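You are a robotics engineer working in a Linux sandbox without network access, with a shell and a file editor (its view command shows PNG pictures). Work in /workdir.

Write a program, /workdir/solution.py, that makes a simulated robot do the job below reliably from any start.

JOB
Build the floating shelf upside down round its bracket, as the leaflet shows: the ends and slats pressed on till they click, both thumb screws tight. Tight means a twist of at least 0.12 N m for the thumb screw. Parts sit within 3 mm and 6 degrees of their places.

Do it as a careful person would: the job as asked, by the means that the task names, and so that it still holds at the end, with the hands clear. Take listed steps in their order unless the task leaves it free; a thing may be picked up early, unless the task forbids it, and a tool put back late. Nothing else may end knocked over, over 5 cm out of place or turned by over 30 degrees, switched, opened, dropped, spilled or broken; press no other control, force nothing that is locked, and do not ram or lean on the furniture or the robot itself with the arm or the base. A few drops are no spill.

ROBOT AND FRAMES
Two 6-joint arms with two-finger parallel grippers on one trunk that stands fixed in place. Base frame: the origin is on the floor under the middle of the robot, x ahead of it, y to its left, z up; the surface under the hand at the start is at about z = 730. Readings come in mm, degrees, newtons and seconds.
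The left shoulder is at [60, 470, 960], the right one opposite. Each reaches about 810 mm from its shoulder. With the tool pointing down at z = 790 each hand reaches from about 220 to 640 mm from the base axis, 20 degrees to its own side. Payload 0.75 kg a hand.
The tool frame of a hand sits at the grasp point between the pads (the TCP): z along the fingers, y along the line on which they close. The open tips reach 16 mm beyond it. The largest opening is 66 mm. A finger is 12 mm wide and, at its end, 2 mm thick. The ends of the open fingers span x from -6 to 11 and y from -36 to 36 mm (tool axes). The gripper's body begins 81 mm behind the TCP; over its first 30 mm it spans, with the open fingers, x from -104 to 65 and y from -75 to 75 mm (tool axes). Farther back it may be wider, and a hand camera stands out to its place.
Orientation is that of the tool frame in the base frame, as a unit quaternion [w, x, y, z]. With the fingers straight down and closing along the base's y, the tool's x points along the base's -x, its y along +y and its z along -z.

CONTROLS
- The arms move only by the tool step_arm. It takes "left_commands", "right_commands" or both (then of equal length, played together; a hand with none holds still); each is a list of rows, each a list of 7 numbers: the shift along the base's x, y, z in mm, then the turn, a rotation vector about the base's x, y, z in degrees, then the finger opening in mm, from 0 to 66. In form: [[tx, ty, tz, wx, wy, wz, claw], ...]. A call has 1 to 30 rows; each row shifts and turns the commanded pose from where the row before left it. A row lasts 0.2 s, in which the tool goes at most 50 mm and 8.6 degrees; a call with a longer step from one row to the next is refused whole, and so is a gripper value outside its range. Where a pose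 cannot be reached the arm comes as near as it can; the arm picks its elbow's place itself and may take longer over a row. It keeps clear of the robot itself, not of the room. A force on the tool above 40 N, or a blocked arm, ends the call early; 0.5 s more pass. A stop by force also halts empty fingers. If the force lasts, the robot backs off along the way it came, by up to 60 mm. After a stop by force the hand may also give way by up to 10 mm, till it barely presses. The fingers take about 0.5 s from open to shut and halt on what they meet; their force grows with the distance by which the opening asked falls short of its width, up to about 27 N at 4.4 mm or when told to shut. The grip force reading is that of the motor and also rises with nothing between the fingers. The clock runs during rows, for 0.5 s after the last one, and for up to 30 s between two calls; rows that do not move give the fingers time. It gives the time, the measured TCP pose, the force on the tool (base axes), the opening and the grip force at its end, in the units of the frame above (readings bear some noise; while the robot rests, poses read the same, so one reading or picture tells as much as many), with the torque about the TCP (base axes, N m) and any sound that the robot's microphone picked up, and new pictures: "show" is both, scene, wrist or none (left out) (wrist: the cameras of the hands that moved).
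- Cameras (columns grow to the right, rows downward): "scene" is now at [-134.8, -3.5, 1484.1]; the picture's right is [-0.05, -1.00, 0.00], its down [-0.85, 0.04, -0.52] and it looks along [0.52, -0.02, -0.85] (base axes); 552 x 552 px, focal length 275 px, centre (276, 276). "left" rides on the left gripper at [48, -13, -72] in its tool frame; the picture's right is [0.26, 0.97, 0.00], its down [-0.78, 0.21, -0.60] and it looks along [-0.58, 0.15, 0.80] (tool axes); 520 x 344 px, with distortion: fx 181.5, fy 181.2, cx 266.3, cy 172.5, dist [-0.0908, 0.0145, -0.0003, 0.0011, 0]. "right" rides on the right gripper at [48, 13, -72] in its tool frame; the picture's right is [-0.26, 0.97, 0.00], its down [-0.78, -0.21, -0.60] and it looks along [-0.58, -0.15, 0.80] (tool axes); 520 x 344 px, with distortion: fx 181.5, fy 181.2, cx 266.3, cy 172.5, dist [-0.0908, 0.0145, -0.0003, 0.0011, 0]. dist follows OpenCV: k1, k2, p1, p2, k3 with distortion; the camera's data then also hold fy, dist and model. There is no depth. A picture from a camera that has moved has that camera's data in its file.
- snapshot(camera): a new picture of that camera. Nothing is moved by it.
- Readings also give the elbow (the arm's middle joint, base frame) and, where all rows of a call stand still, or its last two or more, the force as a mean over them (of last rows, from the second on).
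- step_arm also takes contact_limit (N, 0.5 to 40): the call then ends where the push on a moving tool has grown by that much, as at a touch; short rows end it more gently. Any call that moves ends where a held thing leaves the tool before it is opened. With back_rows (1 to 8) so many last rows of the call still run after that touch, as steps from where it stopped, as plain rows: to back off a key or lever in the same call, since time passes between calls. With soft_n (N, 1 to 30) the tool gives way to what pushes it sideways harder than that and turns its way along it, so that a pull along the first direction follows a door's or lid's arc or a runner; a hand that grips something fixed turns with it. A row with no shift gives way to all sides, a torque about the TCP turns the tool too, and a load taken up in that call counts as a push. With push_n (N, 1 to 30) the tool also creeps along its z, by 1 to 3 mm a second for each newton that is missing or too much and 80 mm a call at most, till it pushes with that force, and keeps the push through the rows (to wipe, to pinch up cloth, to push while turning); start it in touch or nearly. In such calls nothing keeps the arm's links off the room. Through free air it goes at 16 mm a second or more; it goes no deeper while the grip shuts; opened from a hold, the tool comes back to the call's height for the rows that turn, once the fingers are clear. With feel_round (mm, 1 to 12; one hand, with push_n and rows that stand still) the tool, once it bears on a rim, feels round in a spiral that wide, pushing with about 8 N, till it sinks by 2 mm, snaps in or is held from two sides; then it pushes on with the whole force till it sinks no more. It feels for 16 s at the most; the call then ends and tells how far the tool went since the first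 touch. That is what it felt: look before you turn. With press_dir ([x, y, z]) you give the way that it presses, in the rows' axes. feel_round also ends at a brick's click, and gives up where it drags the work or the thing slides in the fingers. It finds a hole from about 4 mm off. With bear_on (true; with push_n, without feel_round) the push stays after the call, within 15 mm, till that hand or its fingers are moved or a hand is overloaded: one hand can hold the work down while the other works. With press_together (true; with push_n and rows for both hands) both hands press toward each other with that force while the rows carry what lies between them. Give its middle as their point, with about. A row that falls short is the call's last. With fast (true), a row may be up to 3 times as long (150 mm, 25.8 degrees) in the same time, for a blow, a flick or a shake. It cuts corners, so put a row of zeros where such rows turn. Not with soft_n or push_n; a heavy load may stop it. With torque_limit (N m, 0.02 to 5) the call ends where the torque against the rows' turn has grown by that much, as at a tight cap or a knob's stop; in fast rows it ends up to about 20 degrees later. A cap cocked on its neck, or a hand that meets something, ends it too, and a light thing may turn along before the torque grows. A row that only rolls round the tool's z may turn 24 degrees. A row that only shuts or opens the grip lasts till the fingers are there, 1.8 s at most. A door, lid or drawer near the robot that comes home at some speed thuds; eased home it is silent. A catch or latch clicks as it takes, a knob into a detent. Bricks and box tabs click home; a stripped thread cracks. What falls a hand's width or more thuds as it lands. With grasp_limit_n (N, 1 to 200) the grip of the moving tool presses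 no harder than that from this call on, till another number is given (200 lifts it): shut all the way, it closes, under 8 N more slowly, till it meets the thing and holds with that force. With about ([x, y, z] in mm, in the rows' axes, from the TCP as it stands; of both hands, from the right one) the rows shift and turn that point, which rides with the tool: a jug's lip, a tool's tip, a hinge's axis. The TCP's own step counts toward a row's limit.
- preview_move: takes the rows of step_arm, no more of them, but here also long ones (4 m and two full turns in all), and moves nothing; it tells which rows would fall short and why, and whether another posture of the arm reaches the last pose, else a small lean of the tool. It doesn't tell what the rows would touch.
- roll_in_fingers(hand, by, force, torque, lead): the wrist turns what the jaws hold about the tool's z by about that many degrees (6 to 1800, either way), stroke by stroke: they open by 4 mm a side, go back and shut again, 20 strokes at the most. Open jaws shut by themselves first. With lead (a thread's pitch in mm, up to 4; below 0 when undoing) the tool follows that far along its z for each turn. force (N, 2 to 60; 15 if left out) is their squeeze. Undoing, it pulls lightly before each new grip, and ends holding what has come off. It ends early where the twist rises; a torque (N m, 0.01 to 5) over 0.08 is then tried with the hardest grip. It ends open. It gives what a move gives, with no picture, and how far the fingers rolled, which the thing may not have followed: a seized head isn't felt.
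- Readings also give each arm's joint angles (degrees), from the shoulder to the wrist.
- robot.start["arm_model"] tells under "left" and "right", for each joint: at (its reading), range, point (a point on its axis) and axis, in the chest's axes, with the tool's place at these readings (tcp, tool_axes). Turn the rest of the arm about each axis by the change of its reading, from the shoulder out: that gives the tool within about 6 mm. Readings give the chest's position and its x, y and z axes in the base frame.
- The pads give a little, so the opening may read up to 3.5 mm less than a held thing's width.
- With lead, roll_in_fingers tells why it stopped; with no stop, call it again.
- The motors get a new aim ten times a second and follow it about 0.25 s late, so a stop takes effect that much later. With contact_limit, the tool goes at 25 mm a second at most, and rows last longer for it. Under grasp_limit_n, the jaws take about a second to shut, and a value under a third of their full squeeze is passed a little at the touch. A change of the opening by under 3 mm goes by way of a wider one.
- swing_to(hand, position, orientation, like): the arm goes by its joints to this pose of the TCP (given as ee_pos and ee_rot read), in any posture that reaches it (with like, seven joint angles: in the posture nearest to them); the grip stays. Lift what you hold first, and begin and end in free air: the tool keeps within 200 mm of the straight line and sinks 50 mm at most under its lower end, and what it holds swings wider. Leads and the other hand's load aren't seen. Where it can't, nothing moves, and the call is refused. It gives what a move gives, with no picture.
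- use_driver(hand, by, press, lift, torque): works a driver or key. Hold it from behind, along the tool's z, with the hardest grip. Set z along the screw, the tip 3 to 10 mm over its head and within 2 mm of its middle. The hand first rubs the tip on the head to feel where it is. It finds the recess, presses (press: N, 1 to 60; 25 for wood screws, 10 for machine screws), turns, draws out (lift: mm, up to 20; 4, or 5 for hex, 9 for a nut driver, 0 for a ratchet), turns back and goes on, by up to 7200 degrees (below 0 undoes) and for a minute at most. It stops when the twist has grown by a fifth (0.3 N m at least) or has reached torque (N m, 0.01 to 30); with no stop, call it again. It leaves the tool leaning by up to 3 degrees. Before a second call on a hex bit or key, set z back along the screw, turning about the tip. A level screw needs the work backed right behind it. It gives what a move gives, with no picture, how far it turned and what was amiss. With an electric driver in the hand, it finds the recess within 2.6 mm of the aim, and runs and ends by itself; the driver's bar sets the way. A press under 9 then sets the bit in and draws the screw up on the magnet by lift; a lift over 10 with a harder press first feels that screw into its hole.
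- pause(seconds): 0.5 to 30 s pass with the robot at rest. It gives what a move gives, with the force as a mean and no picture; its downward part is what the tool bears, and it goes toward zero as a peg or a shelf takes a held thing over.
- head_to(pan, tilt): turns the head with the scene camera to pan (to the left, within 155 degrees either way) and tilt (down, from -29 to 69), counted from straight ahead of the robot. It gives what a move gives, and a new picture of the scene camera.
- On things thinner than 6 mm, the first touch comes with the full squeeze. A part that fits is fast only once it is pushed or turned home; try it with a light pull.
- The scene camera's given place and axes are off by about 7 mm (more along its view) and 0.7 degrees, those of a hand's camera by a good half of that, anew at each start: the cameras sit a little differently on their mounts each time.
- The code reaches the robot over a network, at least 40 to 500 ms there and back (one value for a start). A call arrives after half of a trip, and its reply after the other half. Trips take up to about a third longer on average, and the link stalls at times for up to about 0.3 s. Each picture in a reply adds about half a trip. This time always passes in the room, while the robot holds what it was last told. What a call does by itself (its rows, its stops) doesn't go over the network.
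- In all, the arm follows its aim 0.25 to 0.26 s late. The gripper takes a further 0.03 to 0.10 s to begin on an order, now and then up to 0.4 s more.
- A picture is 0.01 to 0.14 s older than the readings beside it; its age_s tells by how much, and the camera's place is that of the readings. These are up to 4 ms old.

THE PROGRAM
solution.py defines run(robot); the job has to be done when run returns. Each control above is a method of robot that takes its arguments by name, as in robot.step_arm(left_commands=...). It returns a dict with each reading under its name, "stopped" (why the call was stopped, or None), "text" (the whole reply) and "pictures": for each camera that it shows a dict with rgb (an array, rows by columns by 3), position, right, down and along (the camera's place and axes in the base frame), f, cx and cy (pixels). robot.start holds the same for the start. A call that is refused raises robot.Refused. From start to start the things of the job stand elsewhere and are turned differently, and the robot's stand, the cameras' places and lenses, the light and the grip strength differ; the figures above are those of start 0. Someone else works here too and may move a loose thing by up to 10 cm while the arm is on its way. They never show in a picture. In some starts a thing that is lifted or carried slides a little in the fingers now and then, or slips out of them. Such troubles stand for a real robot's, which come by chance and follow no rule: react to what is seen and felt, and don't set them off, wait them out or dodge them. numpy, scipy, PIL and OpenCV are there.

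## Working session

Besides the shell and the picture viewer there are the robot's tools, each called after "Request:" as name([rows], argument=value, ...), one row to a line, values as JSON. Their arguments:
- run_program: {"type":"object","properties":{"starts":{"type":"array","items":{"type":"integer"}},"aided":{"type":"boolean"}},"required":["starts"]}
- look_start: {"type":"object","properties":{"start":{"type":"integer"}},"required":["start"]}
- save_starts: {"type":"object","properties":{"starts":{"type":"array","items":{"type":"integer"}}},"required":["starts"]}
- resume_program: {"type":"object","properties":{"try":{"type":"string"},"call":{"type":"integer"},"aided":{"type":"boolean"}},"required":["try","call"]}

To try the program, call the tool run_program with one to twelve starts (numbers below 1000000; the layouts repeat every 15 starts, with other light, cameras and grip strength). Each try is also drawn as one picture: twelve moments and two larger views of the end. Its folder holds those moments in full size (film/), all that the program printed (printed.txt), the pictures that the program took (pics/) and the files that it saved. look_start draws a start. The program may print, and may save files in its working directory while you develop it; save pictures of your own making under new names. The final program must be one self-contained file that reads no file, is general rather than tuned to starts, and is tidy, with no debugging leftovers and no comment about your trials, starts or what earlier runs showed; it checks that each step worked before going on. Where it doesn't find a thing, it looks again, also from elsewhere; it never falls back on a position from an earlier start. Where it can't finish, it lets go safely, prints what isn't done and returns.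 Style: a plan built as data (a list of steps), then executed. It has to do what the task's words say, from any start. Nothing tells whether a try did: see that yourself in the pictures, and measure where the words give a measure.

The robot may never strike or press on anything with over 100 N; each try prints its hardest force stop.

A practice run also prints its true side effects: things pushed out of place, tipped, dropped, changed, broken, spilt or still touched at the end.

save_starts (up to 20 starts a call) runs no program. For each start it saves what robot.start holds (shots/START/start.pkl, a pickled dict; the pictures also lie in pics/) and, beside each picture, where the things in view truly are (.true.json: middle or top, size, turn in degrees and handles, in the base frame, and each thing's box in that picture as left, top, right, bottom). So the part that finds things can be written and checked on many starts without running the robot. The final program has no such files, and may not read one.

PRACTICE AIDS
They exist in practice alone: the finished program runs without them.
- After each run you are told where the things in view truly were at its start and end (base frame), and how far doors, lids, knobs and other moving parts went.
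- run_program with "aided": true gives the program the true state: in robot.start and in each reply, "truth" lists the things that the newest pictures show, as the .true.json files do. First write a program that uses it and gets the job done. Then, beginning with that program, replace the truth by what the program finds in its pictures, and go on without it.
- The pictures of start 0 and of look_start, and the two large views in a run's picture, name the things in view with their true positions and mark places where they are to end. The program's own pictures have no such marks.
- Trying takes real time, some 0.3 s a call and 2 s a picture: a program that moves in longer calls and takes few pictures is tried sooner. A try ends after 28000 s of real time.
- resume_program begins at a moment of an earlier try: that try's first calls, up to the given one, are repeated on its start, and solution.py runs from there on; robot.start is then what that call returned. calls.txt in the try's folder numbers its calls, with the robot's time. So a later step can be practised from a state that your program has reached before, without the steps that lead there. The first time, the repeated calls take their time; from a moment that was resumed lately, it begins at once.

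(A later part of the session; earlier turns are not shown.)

```bash
cd /workdir; cat src/j_* src/m_*
```

```text
# ---------------------------------------------------------------- taking, carrying and leaving parts

EASY_LEG, DETOUR_COST = 7.0, 1.5


def outward(arm, place):
    """The level direction from an arm's shoulder to a pose. Joints have the least play that way."""
    return unit((place[:3, 3] - shoulder(arm.hand)) * (1, 1, 0))


def load(arm, force, point):
    """The force and torque at the tool that make a force at some point."""
    return np.r_[force, np.cross(point - arm.pose[:3, 3], force)]


def tool_for(arm, place):
    return place @ inverse(arm.held.link.value)


def holds(arm, width):
    return abs(arm.width + 1.2 - width) < min(2.5, width / 2)


def take_hold(arm, part, grasp, refuge):
    part.put(part.pose, arm)
    arm.held, part.grasp, part.refuge = part, grasp, refuge
    part.square_to_pads()


def pick(bench, arm, part, grasp):
    """Shuts the fingers on a part, after a look from the side and two on the way down."""
    park(bench, arm.other)
    look_from(bench, arm, part.middle, not_along(part.length))
    bench.check(arm, part, 3)
    away = Z - 0.2 * outward(arm, part.pose)
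    travel(bench, arm, moved(part.pose @ grasp.pose, 65 * away), 12)
    bench.check(arm, part, 0.7)
    arm.opening = opening_for(bench, part.pose @ grasp.pose, grasp.width, part, part)[0]
    arm.glide(moved(part.pose @ grasp.pose, 30 * Z + 2 * away), rest=1)
    bench.check(arm, part, 0.5)
    target = part.pose @ grasp.pose
    for height in (18, 6, 0):
        arm.glide(moved(target, height * Z), 5)
    arm.go(target, grasp.within, 4, tries=6)
    say('at', part.name, gap(target, arm.pose))
    arm.grip(0)
    if not holds(arm, grasp.width):
        let_go(bench, arm)
        raise Trouble(f"the fingers missed the {part.name}")
    take_hold(arm, part, grasp, part.pose)


def let_go(bench, arm, on=None):
    """Opens the fingers no wider than they need, draws them off, and only then opens them wide."""
    part, arm.held = arm.held, None
    if part:
        part.put(part.pose, on)
    arm.grip(opening_for(bench, arm.pose, arm.width + 1.2, part, part)[0] if part else arm.width + 10)
    arm.glide(moved(arm.pose, 45 * Z), 6)
    arm.grip(FULL_OPENING)


def lift(bench, arm):
    arm.glide(moved(arm.pose, 60 * Z), 8, rest=1)
    bench.look(arm)


def hand_over(bench, taker, grasp, place, refuge):
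    """Has the other hand hold its part at a pose in the air, and takes it from there."""
    giver, part = taker.other, taker.other.held
    travel(bench, giver, tool_for(giver, place), 8)
    bench.look(giver)
    taker.opening = FULL_OPENING
    travel(bench, taker, part.pose @ grasp.pose @ shift(z=-STAND_OFF), 12)
    for back, size in ((70, 4), (35, 2), (18, 1.2)):
        taker.glide(part.pose @ grasp.pose @ shift(z=-back), 8, rest=1)
        view = bench.look(taker, {part: seen_from(grasp.pose @ PINCH, np.repeat([size, 0.6 * size], 3))})
        taker.opening = min(grasp.width + 16, FULL_OPENING) if back < 70 else FULL_OPENING
    if agreement([view], part)[0] < 0.4:
        raise Trouble(f"the {part.name} is not seen well in the {giver.hand} hand")
    target = part.pose @ grasp.pose
    taker.glide(target, 4)
    taker.go(target, 2, 4)
    say('at', part.name, gap(target, taker.pose))
    taker.grip(0)
    if not holds(taker, grasp.width):
        raise Trouble(f"the {taker.hand} hand missed the {part.name}")
    giver.held = None
    take_hold(taker, part, grasp, refuge)
    giver.grip(opening_for(bench, giver.pose, giver.width + 1.2, part, part)[0])
    giver.glide(giver.pose @ shift(z=-STAND_OFF), 8)
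    park(bench, giver)
    bench.look(taker)


def set_out(bench, leg):
    """Gets a part off the bench and into the hand of a leg."""
    part, arm, grasp, bench.leg = leg.start.part, leg.arm, leg.grasp, leg
    say('LEG', part.name, leg.cost, arm.hand, type(leg.start).__name__, gap(np.eye(4), grasp.pose).round(), leg.goal.place[:3, 3], heading(leg.goal.place))
    if isinstance(leg.start, Passing):
        _, given, place = leg.start.ways[bench.arms.index(arm), GRASPS[part.shape].index(grasp)]
        pick(bench, arm.other, part, given)
        lift(bench, arm.other)
        hand_over(bench, arm, grasp, place, leg.goal.place)
    else:
        pick(bench, arm, part, grasp)
        lift(bench, arm)


def put_down(bench, arm, place):
    """Sets the held part down lightly, and looks where it has come to lie."""
    part, away = arm.held, Z - 0.15 * outward(arm, place)
    if part.shape is SCREW and stand_screw(bench, arm, place):
        return
    travel(bench, arm, tool_for(arm, moved(place, 50 * away)), 12)
    for height in (25, 10, 3):
        bench.look(arm)
        arm.glide(tool_for(arm, moved(place, height * away)), 5)
    for _ in range(3):
        height = part.pose[2, 3] - place[2, 3]
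        arm.through([tool_for(arm, moved(place, height * Z))] * 2, push=load(arm, -2 * Z, part.middle))
        if part.pose[2, 3] - place[2, 3] > height - 0.8:
            break
    aside = (part.pose - place)[:3, 3] * (1, 1, 0)
    let_go(bench, arm)
    part.put(moved(place, aside))
    bench.check(arm, part, 1.8)


def starts_of(bench, part):
    """The ways to get hold of a part: as it lies, or else by way of the other hand."""
    start = Stop(bench, part, part.pose)
    yield start
    yield Passing(start)


def in_zone(part, zone):
    return any(body.shape.clearance(carry(inverse(body.pose) @ part.pose, part.shape.points)).min() < 0 for body in zone)


def carry_off(bench, part, zone):
    """Takes a part to a free spot outside a zone, which is a list of bodies."""
    leg = next((leg for start in starts_of(bench, part) if (leg := best_detour(start, zone)).arm), None)
    if leg is None:
        raise Trouble(f"there is no other place for the {part.name}")
    set_out(bench, leg)
    put_down(bench, leg.arm, leg.goal.place)


def clear(bench, zone, parts):
    for part in parts:
        if in_zone(part, zone):
            carry_off(bench, part, zone)


def make_room(bench, part):
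    """Carries off the loose things that keep the hands from a part. Tells whether there were any."""
    alone, others = Stop(bench, part, part.pose), [other for other in bench.loose() if other is not part]
    alone.apart = alone.apart + others
    for _, grasp in sorted(ranked(alone, 0) + ranked(alone, 1), key=lambda choice: choice[0])[:10]:
        zone = [Body(HAND_ZONE, [Link(part.pose @ grasp.pose)])]
        if any(in_zone(other, zone) for other in others):
            clear(bench, zone, others)
            return True
    return False


def best_route(bench, parts, goals):
    """The first leg of the best way to one of some stops: straight, by a free spot, or from hand to hand."""
    for starts in zip(*[starts_of(bench, part) for part in parts]):
        leg = Leg(np.inf)
        if isinstance(starts[0], Stop) or parts[0].shape is SCREW:
            for start, goal in itertools.product(starts, goals):
                leg = cheapest([leg, best_leg(start, goal, leg.cost)])
        if leg.cost > EASY_LEG:
            detour = cheapest(best_detour(start, [], goals) for start in starts)
            leg = cheapest([leg, detour._replace(cost=detour.cost + DETOUR_COST)])
        if leg.arm:
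            return leg
    return Leg(np.inf)


def fetch(bench, name, seat, lift_by=0.0):
    """Gets a loose part into a hand that reaches its seat. Gives the arm, and the seat turned to suit."""
    for _ in range(5):
        parts = bench.loose(name)
        seats, zone = alike(parts[0].shape, seat), [Body(parts[0].shape.surround(8), [bench.panel.link, Link(seat)])]
        clear(bench, zone, [part for part in bench.loose() if part.name != name])
        first = [part for part in parts if in_zone(part, zone)] or [part for part in parts if tilt(part.pose) > 60]
        for group in (first[:1], parts):
            goals = [Stop(bench, (group or parts)[0], bench.panel.pose @ each, 1, lift_by) for each in seats]
            if (leg := best_route(bench, group, goals)).arm:
                break
        else:
            if any(make_room(bench, part) for part in parts):
                continue
            raise Trouble(f"no hand can bring the {name} to its place")
        set_out(bench, leg)
        if leg.goal in goals:
            return leg.arm, seats[goals.index(leg.goal)]
        put_down(bench, leg.arm, leg.goal.place)
    raise Trouble(f"the {name} did not get to its place")


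def drag(bench, target):
    """Slides the panel over the board toward a pose."""
    panel = bench.panel
    leg = best_leg(Stop(bench, panel, panel.pose), Stop(bench, panel, target, lift=80))
    if leg.arm is None:
        raise Trouble("no hand can slide the panel")
    arm, height, bench.leg = leg.arm, panel.pose[2, 3], leg
    pick(bench, arm, panel, leg.grasp)
    goal = tool_for(arm, target)
    goal[2, 3] = arm.pose[2, 3]
    arm.glide(goal, 5, rest=2)
    arm.glide(moved(goal, (goal - arm.pose)[:3, 3] * (0.7, 0.7, 0)), 2, rest=2)
    let_go(bench, arm)
    panel.put(shift(*panel.pose[:2, 3], height) @ turn(Z, heading(panel.pose)))
    bench.check(arm, panel, 3)
# ---------------------------------------------------------------- the plan

PANEL_X, TRIES = 16.0, 6


def reach_cost(bench, place):
    """How hard the work is for the arms with the panel in a pose."""
    total, bush_costs = 0, []
    for step in PLAN:
        if step.act is fit:
            part = next(part for part in bench.kit if part.name == step.name)
            costs = np.array([Stop(bench, part, place @ seat, 1).costs for seat in alike(part.shape, step.seat)])
            costs += [grasp.cost for grasp in GRASPS[part.shape]]
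            if step.how is seat_slat:
                costs += Stop(bench, part, part.pose).costs
            total += min(costs.min(), 40)
            bush_costs += [costs.min((0, 2)).sum()] * (part.shape is SCREW)
        elif step.act is tighten:
            tools = np.array(alike(SCREW, place @ step.seat @ shift(z=20) @ DOWN))
            total += 2 * min(strain(arm, tools).min() for arm in bench.arms)
    return total + min(bush_costs)


def lane_to(bench, target, part):
    """What must be free of a part for the panel to slide to a pose, and for the hands to work there."""
    margin = {END: 16, SCREW: 16, BRACKET: 1}.get(part.shape, 4)
    return [Body(PANEL.surround(margin), [Link(between(bench.panel.pose, target, share))]) for share in (0, 0.5, 1)]


def panel_target(bench):
    """Where on the board the panel is best reached, with the fewest things in its way."""
    options = [bench.board.pose @ shift(PANEL_X, y) for y in range(-30, 61, 5)]
    costs = [reach_cost(bench, place) + 1.5 * sum(in_zone(part, lane_to(bench, place, part)) for part in bench.loose())
             for place in options]
    say('targets', np.round(costs, 1))
    return options[np.argmin(costs)]


def perched(bench):
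    """The thumb screws that hang on the edge of their block, from where they may fall and roll out of reach."""
    block, holes = Body(Shape(FITTINGS[:1]).surround(2), bench.board.chain), carry(bench.board.pose, BLOCK_HOLES)
    return [part for part in bench.loose("thumb screw") if tilt(part.pose) < 30 and in_zone(part, [block])
            and norm((holes - part.middle)[:, :2]).min() > 6]


def screws_are_safe(bench, step):
    return bench.tries[step.what] > 1 or not perched(bench)


def panel_is_near(bench, _):
    if bench.target is None:
        return False
    begun = any(part.seat is not None for part in bench.kit)
    miss = gap(bench.target, bench.panel.pose)
    return any(part.shape is SLAT and part.fast for part in bench.kit) or (
        norm(miss[:2]) < (18 if begun else 9) and abs(miss[5]) < (8 if begun else 4))


def bring_panel(bench, _):
    if bench.target is None:
        bench.target = panel_target(bench)
    for part in bench.loose():
        clear(bench, lane_to(bench, bench.target, part), [part])
    drag(bench, bench.target)


def fit(bench, step):
    """Brings a part to its seat and seats it."""
    arm, seat = fetch(bench, step.name, step.seat, step.lift)
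    job = Seating(bench, arm, seat)
    step.how(job)
    job.part.link.value, job.part.seat = job.seat, step.seat


def is_fitted(bench, step):
    return bench.part_in(step.seat) is not None


def is_tight(bench, step):
    return is_fitted(bench, step) and bench.part_in(step.seat).fast


Step = collections.namedtuple("Step", "what act done name seat how lift", defaults=(None, None, None, 0.0))
ACROSS = turn(Z, 90)
BUSHES = {"right": shift(-32, ARMS[0], 48), "left": shift(-32, ARMS[1], 48)}
PLAN = [
    Step("find the board and the panel", lambda bench, _: get_bearings(bench), lambda bench, _: bench.surveyed),
    Step("find the parts", lambda bench, _: find_missing(bench), lambda bench, _: not bench.missing()),
    Step("stand the thumb screws safely", lambda bench, _: carry_off(bench, perched(bench)[0], []), screws_are_safe),
    Step("slide the panel within reach of both hands", bring_panel, panel_is_near),
    *[Step(f"set the {side} rib in its groove", fit, is_fitted, "rib", shift(-4, y, 5), seat_rib)
      for side, y in zip(("right", "middle", "left"), GROOVES)],
    Step("set the spar across the ribs", fit, is_fitted, "spar", shift(-4, 0, 10) @ ACROSS, seat_spar),
    *[Step(f"press the {side} end on", fit, is_fitted, "end", shift(-4, y, 10), seat_end)
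      for side, y in zip(("right", "left"), DOWELS)],
    Step("slide the bracket through the spar", fit, is_fitted, "bracket", shift(-8.5, 0, 10.3), seat_bracket),
    *[Step(f"press the {name} on", fit, is_fitted, name, shift(x, 0, 42) @ ACROSS, seat_slat, 7.0)
      for name, x in (("plain slat", 24), ("drilled slat", -32))],
    *[step for side, seat in BUSHES.items() for step in (
        Step(f"put the {side} thumb screw in", fit, is_fitted, "thumb screw", seat, seat_screw, -THREAD_START),
        Step(f"tighten the {side} thumb screw", tighten, is_tight, "thumb screw", seat))],
]


def free_hand(bench, arm):
    """Gets a hand empty and clear after some trouble. A part that it still holds is put back."""
    part = arm.held
    arm.send([], rest=3)
    if part and not holds(arm, part.grasp.width):
        arm.held = None
        part.lose()
    if arm.held and part is not bench.panel and part.refuge is not None:
        refuge, part.refuge = part.refuge, None
        if arm.pose[2, 3] < BOARD_Z + 100:
            lift(bench, arm)
        put_down(bench, arm, refuge)
    elif arm.pose[2, 3] < BOARD_Z + 90 or arm.held:
        let_go(bench, arm)


def recover(bench):
    """Frees the hands. One that has come up to the other's part draws back first."""
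    for arm in sorted(bench.arms, key=lambda arm: arm.held is not None):
        for _ in range(3):
            try:
                if not arm.held and norm((arm.pose - arm.other.pose)[:3, 3]) < 2 * STAND_OFF:
                    arm.grip(arm.width + 16)
                    arm.glide(arm.pose @ shift(z=-STAND_OFF / 2), 8)
                    park(bench, arm)
                free_hand(bench, arm)
                arm.opening = FULL_OPENING
                park(bench, arm)
                arm.pin_command()
                break
            except Exception as trouble:
                print("While freeing a hand:", trouble)
                say('TROUBLE2', trouble, '' if isinstance(trouble, Trouble) else traceback.format_exc())


def next_step(bench):
    for part in bench.loose():
        if part.absences > 1:
            say('ABSENT', part.name)
            part.lose()
    return next((step for step in PLAN if not step.done(bench, step)), None)


def run(robot):
    bench = Bench(robot)
    tries = bench.tries
    for _ in range(4 * len(PLAN)):
        step, bench.leg = next_step(bench), None
        if step is None or tries[step.what] == TRIES:
            break
        say('STEP', step.what)
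        try:
            step.act(bench, step)
            tries[step.what] = 0 if step.done(bench, step) else tries[step.what] + 1
        except Exception as trouble:
            print(f"Could not {step.what}: {trouble}")
            say('TROUBLE', step.what, trouble, '' if isinstance(trouble, Trouble) else traceback.format_exc())
            tries[step.what] += 1
            bench.failed_legs += [bench.leg] if bench.leg else []
            recover(bench)
    for arm in bench.arms:
        try:
            park(bench, arm)
        except Trouble as trouble:
            print("While clearing the hands:", trouble)
    undone = [step.what for step in PLAN if not step.done(bench, step)]
    print("Not done: " + "; ".join(undone) if undone else "The shelf is built, and both thumb screws are tight.")
```

```bash
cd /workdir; cat src/k_*; cat dev/hooks.py dev/build.py
```

```text
# ---------------------------------------------------------------- seating parts on the panel

MOUTH = -51.5


class Seating:
    """Moves a held part near its seat on the panel, or on another base.

    Offsets are in the seat's axes, with x and y counted away from the arm's shoulder. Dips are the
    angles by which the far end and the far side of the part hang low.
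    """

    def __init__(self, bench, arm, seat, base=None):
        self.bench, self.arm, self.part, self.seat, self.clicks = bench, arm, arm.held, seat, arm.clicks
        self.base = base or bench.panel
        way = outward(arm, self.place) @ self.place[:3, :3]
        self.signs, self.out = np.where(way < -1e-3, -1, 1), abs(way)
        self.signs[2] = 1
        self.side = np.cross(Z, self.out)

    @property
    def place(self):
        return self.base.pose @ self.seat

    @property
    def offset(self):
        return gap(self.place, self.part.pose)[:3] * self.signs

    @property
    def clicked(self):
        return self.arm.clicks > self.clicks

    def tool(self, offset, dips=(0, 0)):
        angles = -self.signs[1] * dips[1], self.signs[0] * dips[0], 0
        return tool_for(self.arm, self.place @ twist(np.r_[self.signs * offset, angles]))

    def check(self):
        if self.base is self.bench.panel:
            self.bench.check(self.arm, self.base)
        else:
            self.bench.look(self.arm)

    def hover(self, offset, dips=(0, 0), above=32):
        """Comes down to an offset, with looks on the way."""
        slope = Z - 0.2 * self.out
        travel(self.bench, self.arm, self.tool(offset + above * slope, dips), 12)
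        self.check()
        for height in (16, 7):
            self.arm.glide(self.tool(offset + height * slope, dips), 4)
            self.bench.look(self.arm)
        self.arm.glide(self.tool(offset, dips), 4)
        say('hover', offset, self.offset)

    def bear(self, spots, force, dips=(0, 0)):
        """Passes over some spots while bearing down. Tells how far the part sank."""
        height = self.offset[2]
        self.arm.through([self.tool(np.r_[spot[:2], height], dips) for spot in spots],
                         push=load(self.arm, -force * Z, self.part.pose[:3, 3]))
        say(' bear', spots[-1][:2], force, (gap(self.place, self.part.pose) * np.r_[self.signs, 1, 1, 1]).round(1), tru(self.arm, self.part.name[:4]))
        return height - self.offset[2]

    def sweep(self, rim, dips, way, dither, back=2.2):
        """Creeps along a way with a low corner bearing on the rim, and levels the part as it sinks in."""
        along, share, sunk = -back, 1.0, self.bear([-back * way] * 3, 3, dips)
        for _ in range(20):
            inside = self.offset[2] < rim - 2.2
            share = max(0.0, share - 0.34 * inside)
            step = 0.8 * (sunk < 1 or share > 0)
            spots = [(along + step * k / 6) * way + np.sin(k * np.pi / 3) * dither for k in range(1, 7)]
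            along, sunk = along + step, self.bear(spots, 3 + 1.5 * inside, np.multiply(dips, share))
            if self.clicked or along > 5 or (share == 0 and sunk < 1 and self.offset[2] < 2.5):
                break

    def leave(self, force=1.0, dips=(0, 0)):
        """Eases the load and lets go. Gives how far the part's corners are then from their places."""
        self.bear([self.offset] * 2, force, dips)
        let_go(self.bench, self.arm, self.base)
        self.part.fast = self.clicked
        return self.inspect()

    def inspect(self, spread=None):
        """Looks for the part in its seat, and gives how far its corners are from their places."""
        part = self.part
        left = part.link.value
        part.put(self.place, self.base)
        self.check()
        view = self.bench.look(self.arm, {part: spread or (0.8, 0.4, 2, 0.3, 100 / part.shape.high[0], 0.3)})
        misses = carry(part.link.value, part.shape.corners) - carry(self.seat, part.shape.corners)
        say('FINAL', part.name, gap(self.seat, part.link.value), 'high', misses[:, 2].max(), agreement([view], part))
        if agreement([view], part)[0] < 0.48 and not part.fast:
            part.link.value = left
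            part.lose()
            raise Trouble(f"the {part.name} is not seen in its place")
        return misses


def lowest(part, dips):
    """How far a part's low corner hangs under the middle of its foot."""
    return np.radians(dips) @ part.shape.high[:2]


def press(bench, point):
    """Presses on a point of the panel's axes with shut fingers. Tells whether a click was heard."""
    tools = np.array([shift(*point) @ turn(Z, way) @ turn(Y, lean) @ DOWN @ shift(-3.5, 0, -16.3)
                      for way in range(0, 360, 15) for lean in (0, 10, -10, 20, -20)])
    costs = np.array([strain(arm, bench.panel.pose @ tools) + 30 * (1 + tools[:, 2, 2]) for arm in bench.arms])
    side, index = np.unravel_index(costs.argmin(), costs.shape)
    arm, clicks = bench.arms[side], bench.arms[side].clicks
    park(bench, arm.other)
    travel(bench, arm, moved(bench.panel.pose @ tools[index], 40 * Z), 8)
    bench.check(arm, bench.panel)
    tool = bench.panel.pose @ tools[index]
    arm.grip(0)
    arm.glide(moved(tool, 4 * Z), 4)
    for force in (5, 9, 14, 20):
        if arm.clicks == clicks:
            arm.through([moved(tool, Z * (arm.pose - tool)[2, 3])] * 3, push=load(arm, -force * Z, carry(bench.panel.pose, point)))
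            say('press', force, (arm.pose - tool)[:3, 3], tru(arm, 'slat'))
    arm.through([arm.pose] * 2)
    arm.glide(moved(arm.pose, 45 * Z), 6)
    arm.grip(FULL_OPENING)
    bench.check(arm, bench.panel)
    return arm.clicks > clicks


def press_home(job, places):
    """Presses on the part at some places along its length till it clicks."""
    top = {END: 32}.get(job.part.shape, 6)
    for x in places:
        job.part.fast = job.part.fast or press(job.bench, carry(job.seat, (x, 0, top)))
    if not job.part.fast:
        raise Trouble(f"the {job.part.name} did not click")


def seat_rib(job):
    rim = 5 + lowest(job.part, (3, 3))
    job.hover((rim + 3) * Z - 2.8 * job.out, (3, 3))
    job.sweep(rim, (3, 3), job.out, 2.5 * job.side)
    job.bear([job.offset + 1.0 * X] * 3, 5)
    if job.leave()[:, 2].max() > 3:
        raise Trouble("the rib rides on the rim of its groove")


def seat_spar(job):
    """Pecks till the spar's notches take the ribs, then slides it along them into theirs.

    It is never slid lengthwise while it bears on the ribs, for that would roll them over.
    """
    job.hover(np.array([0, -5, 35.0]))
    for tried, x in enumerate(np.resize([0, 0.7, -0.7, 0, 1.4, -1.4, 0.4, 2.1, -2.1], 27)):
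        if tried:
            job.arm.glide(job.tool((x, -5, 42)), 4)
            if tried % 3 == 0:
                job.check()
            job.arm.glide(job.tool((x, -5, 35)), 3)
        stalls = 0
        while stalls < 2 and job.offset[2] > 25:
            stalls += job.bear([(x, -5)] * 2, 2.5 + stalls) < 1
        if job.offset[2] <= 25:
            break
    else:
        raise Trouble("the spar's notches did not take the ribs")
    for _ in range(8):
        if job.offset[2] < 15.5 or job.bear([(0, -4.5)] * 2, 4, (0, 2)) < 1:
            break
    job.sweep(14, (0, 2), Y, 0.8 * Y, 3.5)
    job.bear([(0, job.offset[1])] * 3, 6)
    if job.offset[2] > 6:
        raise Trouble("the ribs' notches did not take the spar")
    job.leave()


def seat_end(job):
    rim = 6 + lowest(job.part, (1, 2))
    job.hover((rim + 3) * Z - 2.8 * job.out, (1, 2), 40)
    job.sweep(rim, (1, 2), job.out, 2.5 * job.side)
    job.bear([job.offset] * 3, 8)
    if not job.clicked and job.offset[2] > 4:
        raise Trouble("the end did not find its dowels")
    job.leave()
    press_home(job, (0,))


def seat_bracket(job):
    """Feels for the spar's windows with the arms' tips, held a little low, and slides the bracket in."""
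    arm, part = job.arm, job.part

    def tool(x, y, z):
        return tool_for(arm, job.place @ shift(x + 50, y, z + 16) @ turn(Y, 2.5) @ shift(-50, 0, -16))

    def reach():
        """How far the arm that lags is from its place."""
        return (carry(inverse(job.place) @ part.pose, [(50, y, 16) for y in ARMS])[:, 0] - 50).min()

    travel(job.bench, arm, tool(MOUTH - 14, 0, 25), 8)
    job.check()
    try:
        for y in (0, 1, -1, 0, 2, -2, 0.5, -0.5):
            arm.glide(tool(MOUTH - 9, y, 8), 4)
            job.check()
            arm.glide(tool(MOUTH - 4, y, 3), 3)
            job.bench.look(arm)
            for k in range(7):
                arm.through([tool(MOUTH + min(k, 3) - 0.5, y + side, 2.5 - 0.8 * k) for side in (0.7, -0.7, 0)], push=np.zeros(6))
            arm.glide(tool(MOUTH + 8, y, -1), 1.5, push=np.zeros(6))
            job.check()
            say('bracket', y, reach(), tru(arm, 'bracket', 'panel'))
            if reach() > MOUTH + 4:
                break
        else:
            raise Trouble("the bracket's arms did not find the windows")
        for x in (-30, -20, -10, -3, 0, 0, 0, 0):
            if x or abs(job.offset[0]) > 0.7:
                arm.glide(tool(x, 0, -0.03 * (x - MOUTH)), 2)
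                job.check()
                say('slide', x, gap(job.place, part.pose), tru(arm, 'bracket', 'panel'))
        if reach() < -3:
            raise Trouble("the bracket stuck on its way in")
    except Trouble:
        if holds(arm, part.grasp.width):
            arm.glide(tool(MOUTH - 12, 0, 0), 3)
        raise
    job.leave()


def seat_slat(job):
    dips = (0, -3.5)
    job.hover(np.array([0, -0.5, 8.0]), dips, 40)
    job.bear([(0, 0)] * 3, 2.5, dips)
    for radius in (1.2, 2.0, 2.8, 3.4, 1.0):
        if not job.clicked:
            job.bear(ring(0, 0, 0, radius, 8), 3, dips)
    job.leave(2, dips)
    press_home(job, (150, -150))


def sink_screw(job, depth):
    """Feels for a hole with the screw's tip, lowers the screw into it and lets go. Gives its depth."""
    arm, part = job.arm, job.part
    job.hover(3 * Z, above=40)
    for radius in (0, 0.8, 1.5, 2.2, 2.9, 3.6, 4.3, 5, 3.2, 1.5):
        if job.offset[2] > -2:
            job.bear(ring(0, 0, 0, radius, 6 + int(radius)), 1.5)
    if job.offset[2] <= -2:
        arm.glide(job.tool(-8 * Z), 1.5)
        job.bench.look(arm)
    if job.offset[2] > -4:
        raise Trouble("the thumb screw did not find its hole")
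    for z in (-13, -depth):
        arm.glide(job.tool(z * Z), 1.5)
    job.bear([(0, 0)] * 2, 1)
    let_go(job.bench, arm, job.base)
    job.seat = job.seat @ shift(z=-depth)
    job.inspect((0.3, 0.3, 3.5, 1, 1, 0))


def seat_screw(job):
    sink_screw(job, THREAD_START + 2)
    job.seat = job.seat @ shift(z=job.offset[2])


def stand_screw(bench, arm, place):
    """If a pose is that of a screw in a bush or in the block, stands the held screw there."""
    holes = [(bench.panel, bush, THREAD_START + 2) for bush in bushes(bench)]
    for base, hole, depth in holes + [(bench.board, shift(*hole), BLOCK_DEPTH - 1) for hole in BLOCK_HOLES]:
        if norm((base.pose @ hole - place)[:2, 3]) < 6:
            sink_screw(Seating(bench, arm, hole @ turn(Z, heading(inverse(base.pose @ hole) @ place)), base), depth)
            return True
    return False


# ---------------------------------------------------------------- tightening

STROKE, KNOB_OPENING = 160.0, 42.0
TIGHT, WRUNG = 0.13, (0.21, 0.19, 0.16)


class Winder:
    """Turns a thumb screw that stands in its bush, stroke by stroke, with the fingers straight down."""

    def __init__(self, bench, screw):
        self.bench, self.screw = bench, screw
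        tools = np.array(alike(SCREW, screw.pose @ shift(z=37.5) @ DOWN))
        self.arm = min(bench.arms, key=lambda arm: strain(arm, tools).min())

    @property
    def depth(self):
        return (self.screw.seat - self.screw.link.value)[2, 3]

    def tool(self, roll, aside=0.0):
        joints = self.arm.joints_for(self.screw.pose @ shift(z=37.5) @ DOWN)
        if np.isnan(joints).any():
            raise Trouble("no hand reaches the thumb screw")
        return self.arm.true_pose(np.r_[joints[:5], roll]) @ shift(-aside)

    def approach(self):
        arm = self.arm
        park(self.bench, arm.other)
        travel(self.bench, arm, moved(self.tool(-STROKE), 35 * Z), 8)
        self.measure(2.5)
        arm.opening = KNOB_OPENING
        arm.glide(moved(self.tool(-STROKE), 8 * Z), 4)

    def measure(self, spread):
        self.bench.check(self.arm, self.bench.panel)
        view = self.bench.look(self.arm, {self.screw: (0, 0, spread, 0, 0, 0)})
        say('depth', self.depth, agreement([view], self.screw), tru(self.arm, 'screw', 'panel'))

    def grip(self, aside=0.0, within=1.5):
        """Shuts the fingers on the knob, which may lie aside of the axis, where it fills more of the pads."""
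        arm = self.arm
        self.measure(1)
        tool = self.tool(arm.joints[5], aside)
        if arm.miss(tool, 0) > within + 0.5:
            arm.go(tool, within, 3, lever=0, tries=6)
            arm.relax()
        say('grip', gap(tool, arm.pose))
        arm.grip(0)
        if not holds(arm, 22.4):
            raise Trouble("the fingers missed the thumb screw")

    def stroke(self):
        """Turns the screw on, and tells whether the twist has risen to that of a tight screw."""
        arm = self.arm
        self.grip()
        try:
            arm.roll_to(STROKE, 20 if self.depth < THREAD_END - 2 else 8, torque_limit=TIGHT)
            resists = False
        except Trouble:
            resists = "torque" in str(arm.reply["stopped"])
        say('stroke', resists, arm.joints[5], arm.torque, arm.width)
        arm.grip(KNOB_OPENING)
        arm.roll_to(-STROKE)
        return resists

    def restart(self):
        """Lifts a screw that has dropped past the start of its thread, and lowers it upright."""
        self.grip()
        for depth in (THREAD_START - 5, THREAD_START + 2):
            self.screw.link.value = self.screw.seat @ shift(z=-depth)
            self.arm.glide(self.tool(self.arm.joints[5]), 1.5, rest=1)
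        self.arm.grip(KNOB_OPENING)
        self.arm.relax()
        self.measure(3)

    def wring(self):
        """A stop by torque winds back, so the last turn runs on till the pads slip. Gives its twist."""
        arm = self.arm
        self.grip(3.5, 1.0)
        arm.roll_to(arm.aim[5] + 20, 2)
        reached = abs(arm.torque[2]) * holds(arm, 22.4)
        say('finish', reached, arm.torque, arm.width)
        arm.grip(KNOB_OPENING)
        arm.roll_to(-STROKE)
        return reached


def tighten(bench, step):
    winder, idle = Winder(bench, bench.part_in(step.seat)), 0
    winder.approach()
    if winder.depth > THREAD_END - 2 and not winder.screw.turned:
        winder.restart()
    for _ in range(20):
        winder.screw.turned = True
        if winder.stroke():
            winder.measure(1)
            winder.screw.fast = winder.depth > THREAD_END - 2 and any(winder.wring() > least for least in WRUNG)
        idle = idle + 1 if winder.depth > THREAD_END - 1 else 0
        if winder.screw.fast or idle > 5:
            break
    winder.arm.glide(moved(winder.arm.pose, 45 * Z), 6)
    winder.arm.grip(FULL_OPENING)
    if not winder.screw.fast:
        winder.screw.turned = False
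        raise Trouble("the thumb screw did not get tight")
import pickle,os,time,traceback
np.set_printoptions(precision=2,suppress=True,linewidth=220)
START=int(os.getcwd().split('start')[-1]) if 'start' in os.getcwd() else 0
LOG=open('dev.txt','w',buffering=1) if 'start' in os.getcwd() else None
STATE={'t':0,'n':0,'calls':0}
def NOTE(*a): pass
def say(*a): print('[%d c%d]'%(STATE['t'],STATE['calls']),*[('%.2f'%x if isinstance(x,(float,np.floating)) else re.sub(r'(?<=\[) +|(?<= ) +| +(?=\])','',str(x))) for x in a],file=LOG)
def _draw(view,s=1.5):
    im=cv2.resize(np.ascontiguousarray(view.rgb[...,::-1]),None,fx=s,fy=s,interpolation=cv2.INTER_CUBIC)
    for m in gather([view],None,2,4):
        hit=(m.strength*np.exp(-.5*(m.offsets/.9)**4)).max(1)
        for p,h in zip(m.pixels,hit): cv2.circle(im,tuple(np.int32(((p+.5)*s-.5)*16)),12,(0,255,0) if h>.3 else (255,0,255),-1,cv2.LINE_AA,4)
    return np.ascontiguousarray(im[::-1,::-1]) if view.rgb.shape[0]!=view.rgb.shape[1] else im
_look=Bench.look
def _hook_look(self,arm,sought=None,*a,**k):
    t=time.process_time(); before=arm.pose; old={p:p.link.value for p in self.bodies}; v=_look(self,arm,sought,*a,**k); t=time.process_time()-t
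    STATE['n']+=1; n=STATE['n']; im=_draw(v); cv2.putText(im,'%d t%d %s'%(n,STATE['t'],arm.hand),(4,14),0,.5,(0,255,255),1); cv2.imwrite('v%03d.jpg'%n,im)
    txt=' '.join('%s:%.2f/%d%s'%(p.name,*agreement([v],p),str(gap(old[p],p.link.value).round(1))+_terr(p)) for p in dict.fromkeys([*(sought or {}),*([arm.held] if arm.held else [])]) if p in old)
    txt+=''.join(' ABS:%s%d'%(p.name[:4],p.absences) for p in self.loose() if p.absences)
    say('  look',n,arm.hand[0],'%.1fs'%t,gap(before,arm.pose).round(1),'P%.2f/%d B%.2f/%d'%(*agreement([v],self.panel),*agreement([v],self.board)),txt)
    pickle.dump(dict(rgb=v.rgb,focal=v.focal,centre=v.centre,dist=v.dist,tool=arm.pose,mount=arm.mount.value,width=arm.width,hand=arm.hand,truth=STATE.get('truth'),old=[old.get(p) for p in self.parts],board=self.board.pose,joints=arm.joints,errors=arm.errors,parts=[(p.name,p.pose,'arm' if isinstance(p.on,Arm) else p.on and 'panel') for p in self.parts]),open('v%03d.pkl'%n,'wb'))
    return v
Bench.look=_hook_look
CL=[]; _call=Arm.call
def _hook_call(self,control,**o):
    q=self.joints; r=_call(self,control,**o); CL.append((self.hand,control,o,q,self.joints,self.aim,self.wound,self.held and self.held.name,r['stopped'],r.get(self.hand+'_force'))); len(CL)%200 or pickle.dump(CL,open('cl.pkl','wb')); STATE['t']=r['t']; STATE['calls']+=1
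    extra=[l for l in r['text'].split('\n') if not any(l.startswith(k) for k in ('t:','left_','right_','left j','right j','chest','head pan','truth'))]
    if extra or r['stopped']: say('  >>',control,' | '.join(extra)[:300])
    return r
Arm.call=_hook_call
_view=Bench.view
class _Tap:
    def __init__(s,r): s.r=r
    def snapshot(s,**k): x=s.r.snapshot(**k); STATE['truth']=x.get('truth') or []; return x
def _hook_view(self,arm):
    STATE['calls']+=1; r=self.robot; self.robot=_Tap(r)
    try: return _view(self,arm)
    finally: self.robot=r
def _terr(p):
    T=[x for x in STATE.get('truth',[]) if dict(slat='plain',end='end piece').get(p.name,p.name) in x['name'] and p.name!='board']
    if not T: return ''
    x=min(T,key=lambda x:norm(p.middle-x['centre'])); tilt=np.degrees(np.arccos(np.clip(p.pose[2,2],-1,1)))
    return ' E%s t%.1f/%d'%(str((p.middle-x['centre']).round(1)),tilt,x['tilt'])
Bench.view=_hook_view
def tru(arm,*keys):
    return ' '.join('%s(%d,%d,%d)y%dt%d'%(k[0],*x['centre'],x['yaw'],x['tilt']) for k in keys for x in arm.reply.get('truth') or [] if k in x['name'])

_run=run
def run(robot):
    t=time.process_time()
    try: _run(robot)
    except Exception: say('CRASH',traceback.format_exc())
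    say('END cpu',time.process_time()-t)
import glob,sys
# build.py [upto-letter] [extra files]: concatenates src into solution.py
up=sys.argv[1] if len(sys.argv)>1 else 'z'
t=''.join(open(f).read().rstrip('\n')+'\n\n\n' for f in sorted(glob.glob('/workdir/src/*.py')) if f.split('/')[-1][0]<=up)+''.join(open(f).read().rstrip('\n')+'\n\n\n' for f in sys.argv[2:])
open('/workdir/solution.py','w').write(t.rstrip('\n')+'\n'); compile(t,'solution.py','exec'); print(t.count('\n'),'lines')
```

```bash
cd /workdir; cat dev/sum.py dev/w.sh dev/step.sh dev/q.py dev/st.py dev/zs.py dev/det2.py dev/ed.py; ls runs/041_start44 | grep -v '^v[0-9]' | head -20
```

```text
import sys,glob,re
# sum.py RUN [starts] : compact story of each try
for d in sorted(glob.glob(f'/workdir/runs/{int(sys.argv[1]):03d}_start*'),key=lambda d:int(d.split('start')[-1])):
    s=int(d.split('start')[-1])
    if len(sys.argv)>2 and str(s) not in sys.argv[2:]: continue
    L=open(d+'/dev.txt').read().split('\n'); out=[]; n=0
    for l in L:
        m=re.match(r'\[(\d+) c(\d+)\] +(\S+) ?(.*)',l)
        if not m:
            if 'Error' in l: out.append('!!'+l[:150])
            continue
        t,c,k,r=m.groups()
        if k=='look': n=int(r.split()[0])
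        if k=='STEP':
            w=r.split(); out.append({'find':'F','slide':'P' if 'panel' in r else 'B','set':'r' if 'rib in' in r else 'S','press':'e' if ' end ' in r else 's','put':'t','tighten':'T','stand':'Z'}[w[0]]+t)
        if k in('TROUBLE','TROUBLE2','CRASH','ABSENT'): out.append('\n    <<%s t%s v%d %s>>'%(k,t,n,r[-110:].strip()))
        if k=='END': out.append('END%s %s'%(t,r))
    print(s,'L%d'%(s%15),*out)
    print('    =>',open(d+'/printed.txt').read().strip().split('\n')[-1][:150] if glob.glob(d+'/printed.txt') else 'running')
#!/bin/bash
# w.sh RUN START t0 t1 [width]
awk -F'[][ ]' -v a=$3 -v b=$4 '/^\[/{on=($2>=a && $2<=b)} on' /workdir/runs/$(printf %03d $1)_start$2/dev.txt | sed 's/np.float64//g; s/-0\. /0 /g; s/\. / /g; s/\.\]/]/g; s/ c[0-9]*\]/]/; s/\(0\.[0-9][0-9]\)[0-9]*/\1/g' | cut -c1-${5:-200}
#!/bin/bash
# step.sh RUN START 'pattern' [width] : log of steps whose name matches
awk -v p="$3" '/ STEP /{on=($0 ~ p)} on' /workdir/runs/$(printf %03d $1)_start$2/dev.txt | grep -v 'stops so far: [0-9]*, the hardest at [0-9]* N$' | sed 's/np.float64//g; s/-0\. /0 /g; s/\. / /g; s/\.\]/]/g; s/ c[0-9]*\]/]/; s/\(0\.[0-9][0-9]\)[0-9]*/\1/g' | cut -c1-${4:-200}
import pickle,sys,numpy as np
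# q.py RUN START n... : truth in views
d=f'/workdir/runs/{int(sys.argv[1]):03d}_start{sys.argv[2]}'
key=[a for a in sys.argv[3:] if not a.isdigit()]
for n in [a for a in sys.argv[3:] if a.isdigit()]:
    v=pickle.load(open(f'{d}/v{int(n):03d}.pkl','rb'))
    print(n,' '.join('%s(%d,%d,%d)y%dt%d'%(x['name'].split()[-1][:4],*x['centre'],x['yaw'],x['tilt']) for x in v['truth'] or [] if any(k in x['name'] for k in key)))
__name__='x'
exec(open('/workdir/dev/dry.py').read())
def state(run,s,n):
    "the bench as the program knew it after look n"
    d=f'/workdir/runs/{run:03d}_start{s}'; b=fake(s%15); seen=set()
    D=pickle.load(open(f'{d}/v{n:03d}.pkl','rb'))
    for k in range(n,0,-1):
        e=pickle.load(open(f'{d}/v{k:03d}.pkl','rb'))
        if e['hand'] not in seen: seen.add(e['hand']); a=getattr(b,e['hand']); a.errors=e['errors']; a.mount.value=e['mount']
        if len(seen)==2: break
    for p in b.kit: p.found=False
    b.board.put(D['board'])
    for nm,P,on in D['parts']:
        p=b.missing(nm)[0]; p.put(P,b.panel if on=='panel' else None)
        if on=='panel':
            st=[t for t in PLAN if t.name==nm and norm((t.seat-p.link.value)[:2,3])<8]
            if st: p.seat=st[0].seat; p.fast=True
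    b.target=b.panel.pose
    return b
def why(b,p,top=14):
    s=Stop(b,p,p.pose); G=GRASPS[p.shape]; rows=[]
    print(p.name,'board',carry(inverse(b.board.pose),p.middle).round(),'trunk',carry(inverse(b.trunk),p.middle).round(),round(heading(p.pose)),round(tilt(p.pose)),'down:',(tilt(s.tools)>127).sum(),'reach',np.isfinite(s.costs).sum(1))
    for k in np.nonzero(np.isfinite(s.costs).any(0))[0]:
        t=s.tools[k]; o,r=opening_for(b,t,G[k].width,p,p); pts=carry(t,hand_points(o))
        cl={q.name:q.shape.clearance(carry(inverse(q.pose),pts)).min() for q in b.bodies if q is not p}; cl['table']=pts[:,2].min()-TABLE_Z
        w=min(cl,key=cl.get); rows.append((min(r,off_trunk(b,t)),k,(G[k].pose@PINCH)[:3,3].round(),t[:3,2].round(2),t[:3,0].round(1),s.costs[:,k].round(1),round(r,1),w,round(off_trunk(b,t),1)))
    for r in sorted(rows,key=lambda r:-r[0])[:top]: print(' ',*r[1:])
exec(open('/workdir/dev/lib.py').read())
# zs.py RUN START name half scale n... : zoom on the nearest part of a kind, raw beside marked
run,s,name,half,sc=sys.argv[1:6]; ims=[]; half=int(half); sc=int(sc)
for n in sys.argv[6:]:
    v=load_view(f'/workdir/runs/{int(run):03d}_start{s}/v{int(n):03d}.pkl')
    p=min([p for p in v.parts if name in p.name],key=lambda p:norm(p.middle-v.tool.value[:3,3]))
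    u,w=v.pixels(p.middle[None])[0].round().astype(int); u=np.clip(u,half,520-half); w=np.clip(w,half,344-half); box=(u-half,w-half,u+half,w+half)
    raw=cv2.resize(np.ascontiguousarray(v.rgb[box[1]:box[3],box[0]:box[2],::-1][::-1,::-1]),None,fx=sc,fy=sc,interpolation=cv2.INTER_CUBIC)
    ims.append(np.vstack([raw,zoom(v,box,sc,[p],n)]))
sheet(ims,min(len(ims),1500//(2*half*sc)))
exec(open('/workdir/dev/lib.py').read())
# det2.py RUN START first last [-v]: replays find_parts on these views, parts known as in the last one
a=[int(x) for x in sys.argv[1:] if x[0]!='-']; run=f'runs/{a[0]:03d}_start{a[1]}'
views=[load_view(f'{run}/v{n:03d}.pkl') for n in range(a[2],a[3]+1)]; last=views[-1]
bench=bare_bench(last.d['board'],last.parts[0].pose)
for p in last.parts[1:]: bench.missing(p.name)[0].put(p.pose)
bx,by=bench.board.pose[:2,3]; t=time.process_time()
d=find_parts(bench,views,(bx-250,bx+260,by-440,by+470)); print(time.process_time()-t,[(n,p.round()) for n,p in d if bench.missing(n)])
def ed(f,*pairs):
    f='/workdir/src/'+f if '/' not in f else f
    import glob
    f=glob.glob(f+'*')[0]; t=open(f).read()
    for a,b in zip(pairs[::2],pairs[1::2]):
        assert t.count(a)==1,(t.count(a),a)
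        t=t.replace(a,b)
    open(f,'w').write(t)
def fn(f,name,new,end=None):
    "replaces a top-level def/class or (indented) method by name"
    import glob,re
    f=glob.glob('/workdir/src/'+f+'*')[0]; t=open(f).read()
    m=list(re.finditer(r'^( *)(def|class) %s\b'%name,t,re.M)); assert len(m)==1,(name,len(m)); m=m[0]
    e=re.compile(r'\n\n+ {0,%d}\S'%len(m[1])).search(t,m.end())
    while e and len(m[1])==0 and t[e.start():e.end()].count('\n')<3: e=re.compile(r'\n\n+\S').search(t,e.end())
    open(f,'w').write(t[:m.start()]+new.strip('\n')+(t[e.start():] if e else '\n'))
calls.txt
cl.pkl
dev.txt
film
film.png
pics
printed.txt
solution.py
```

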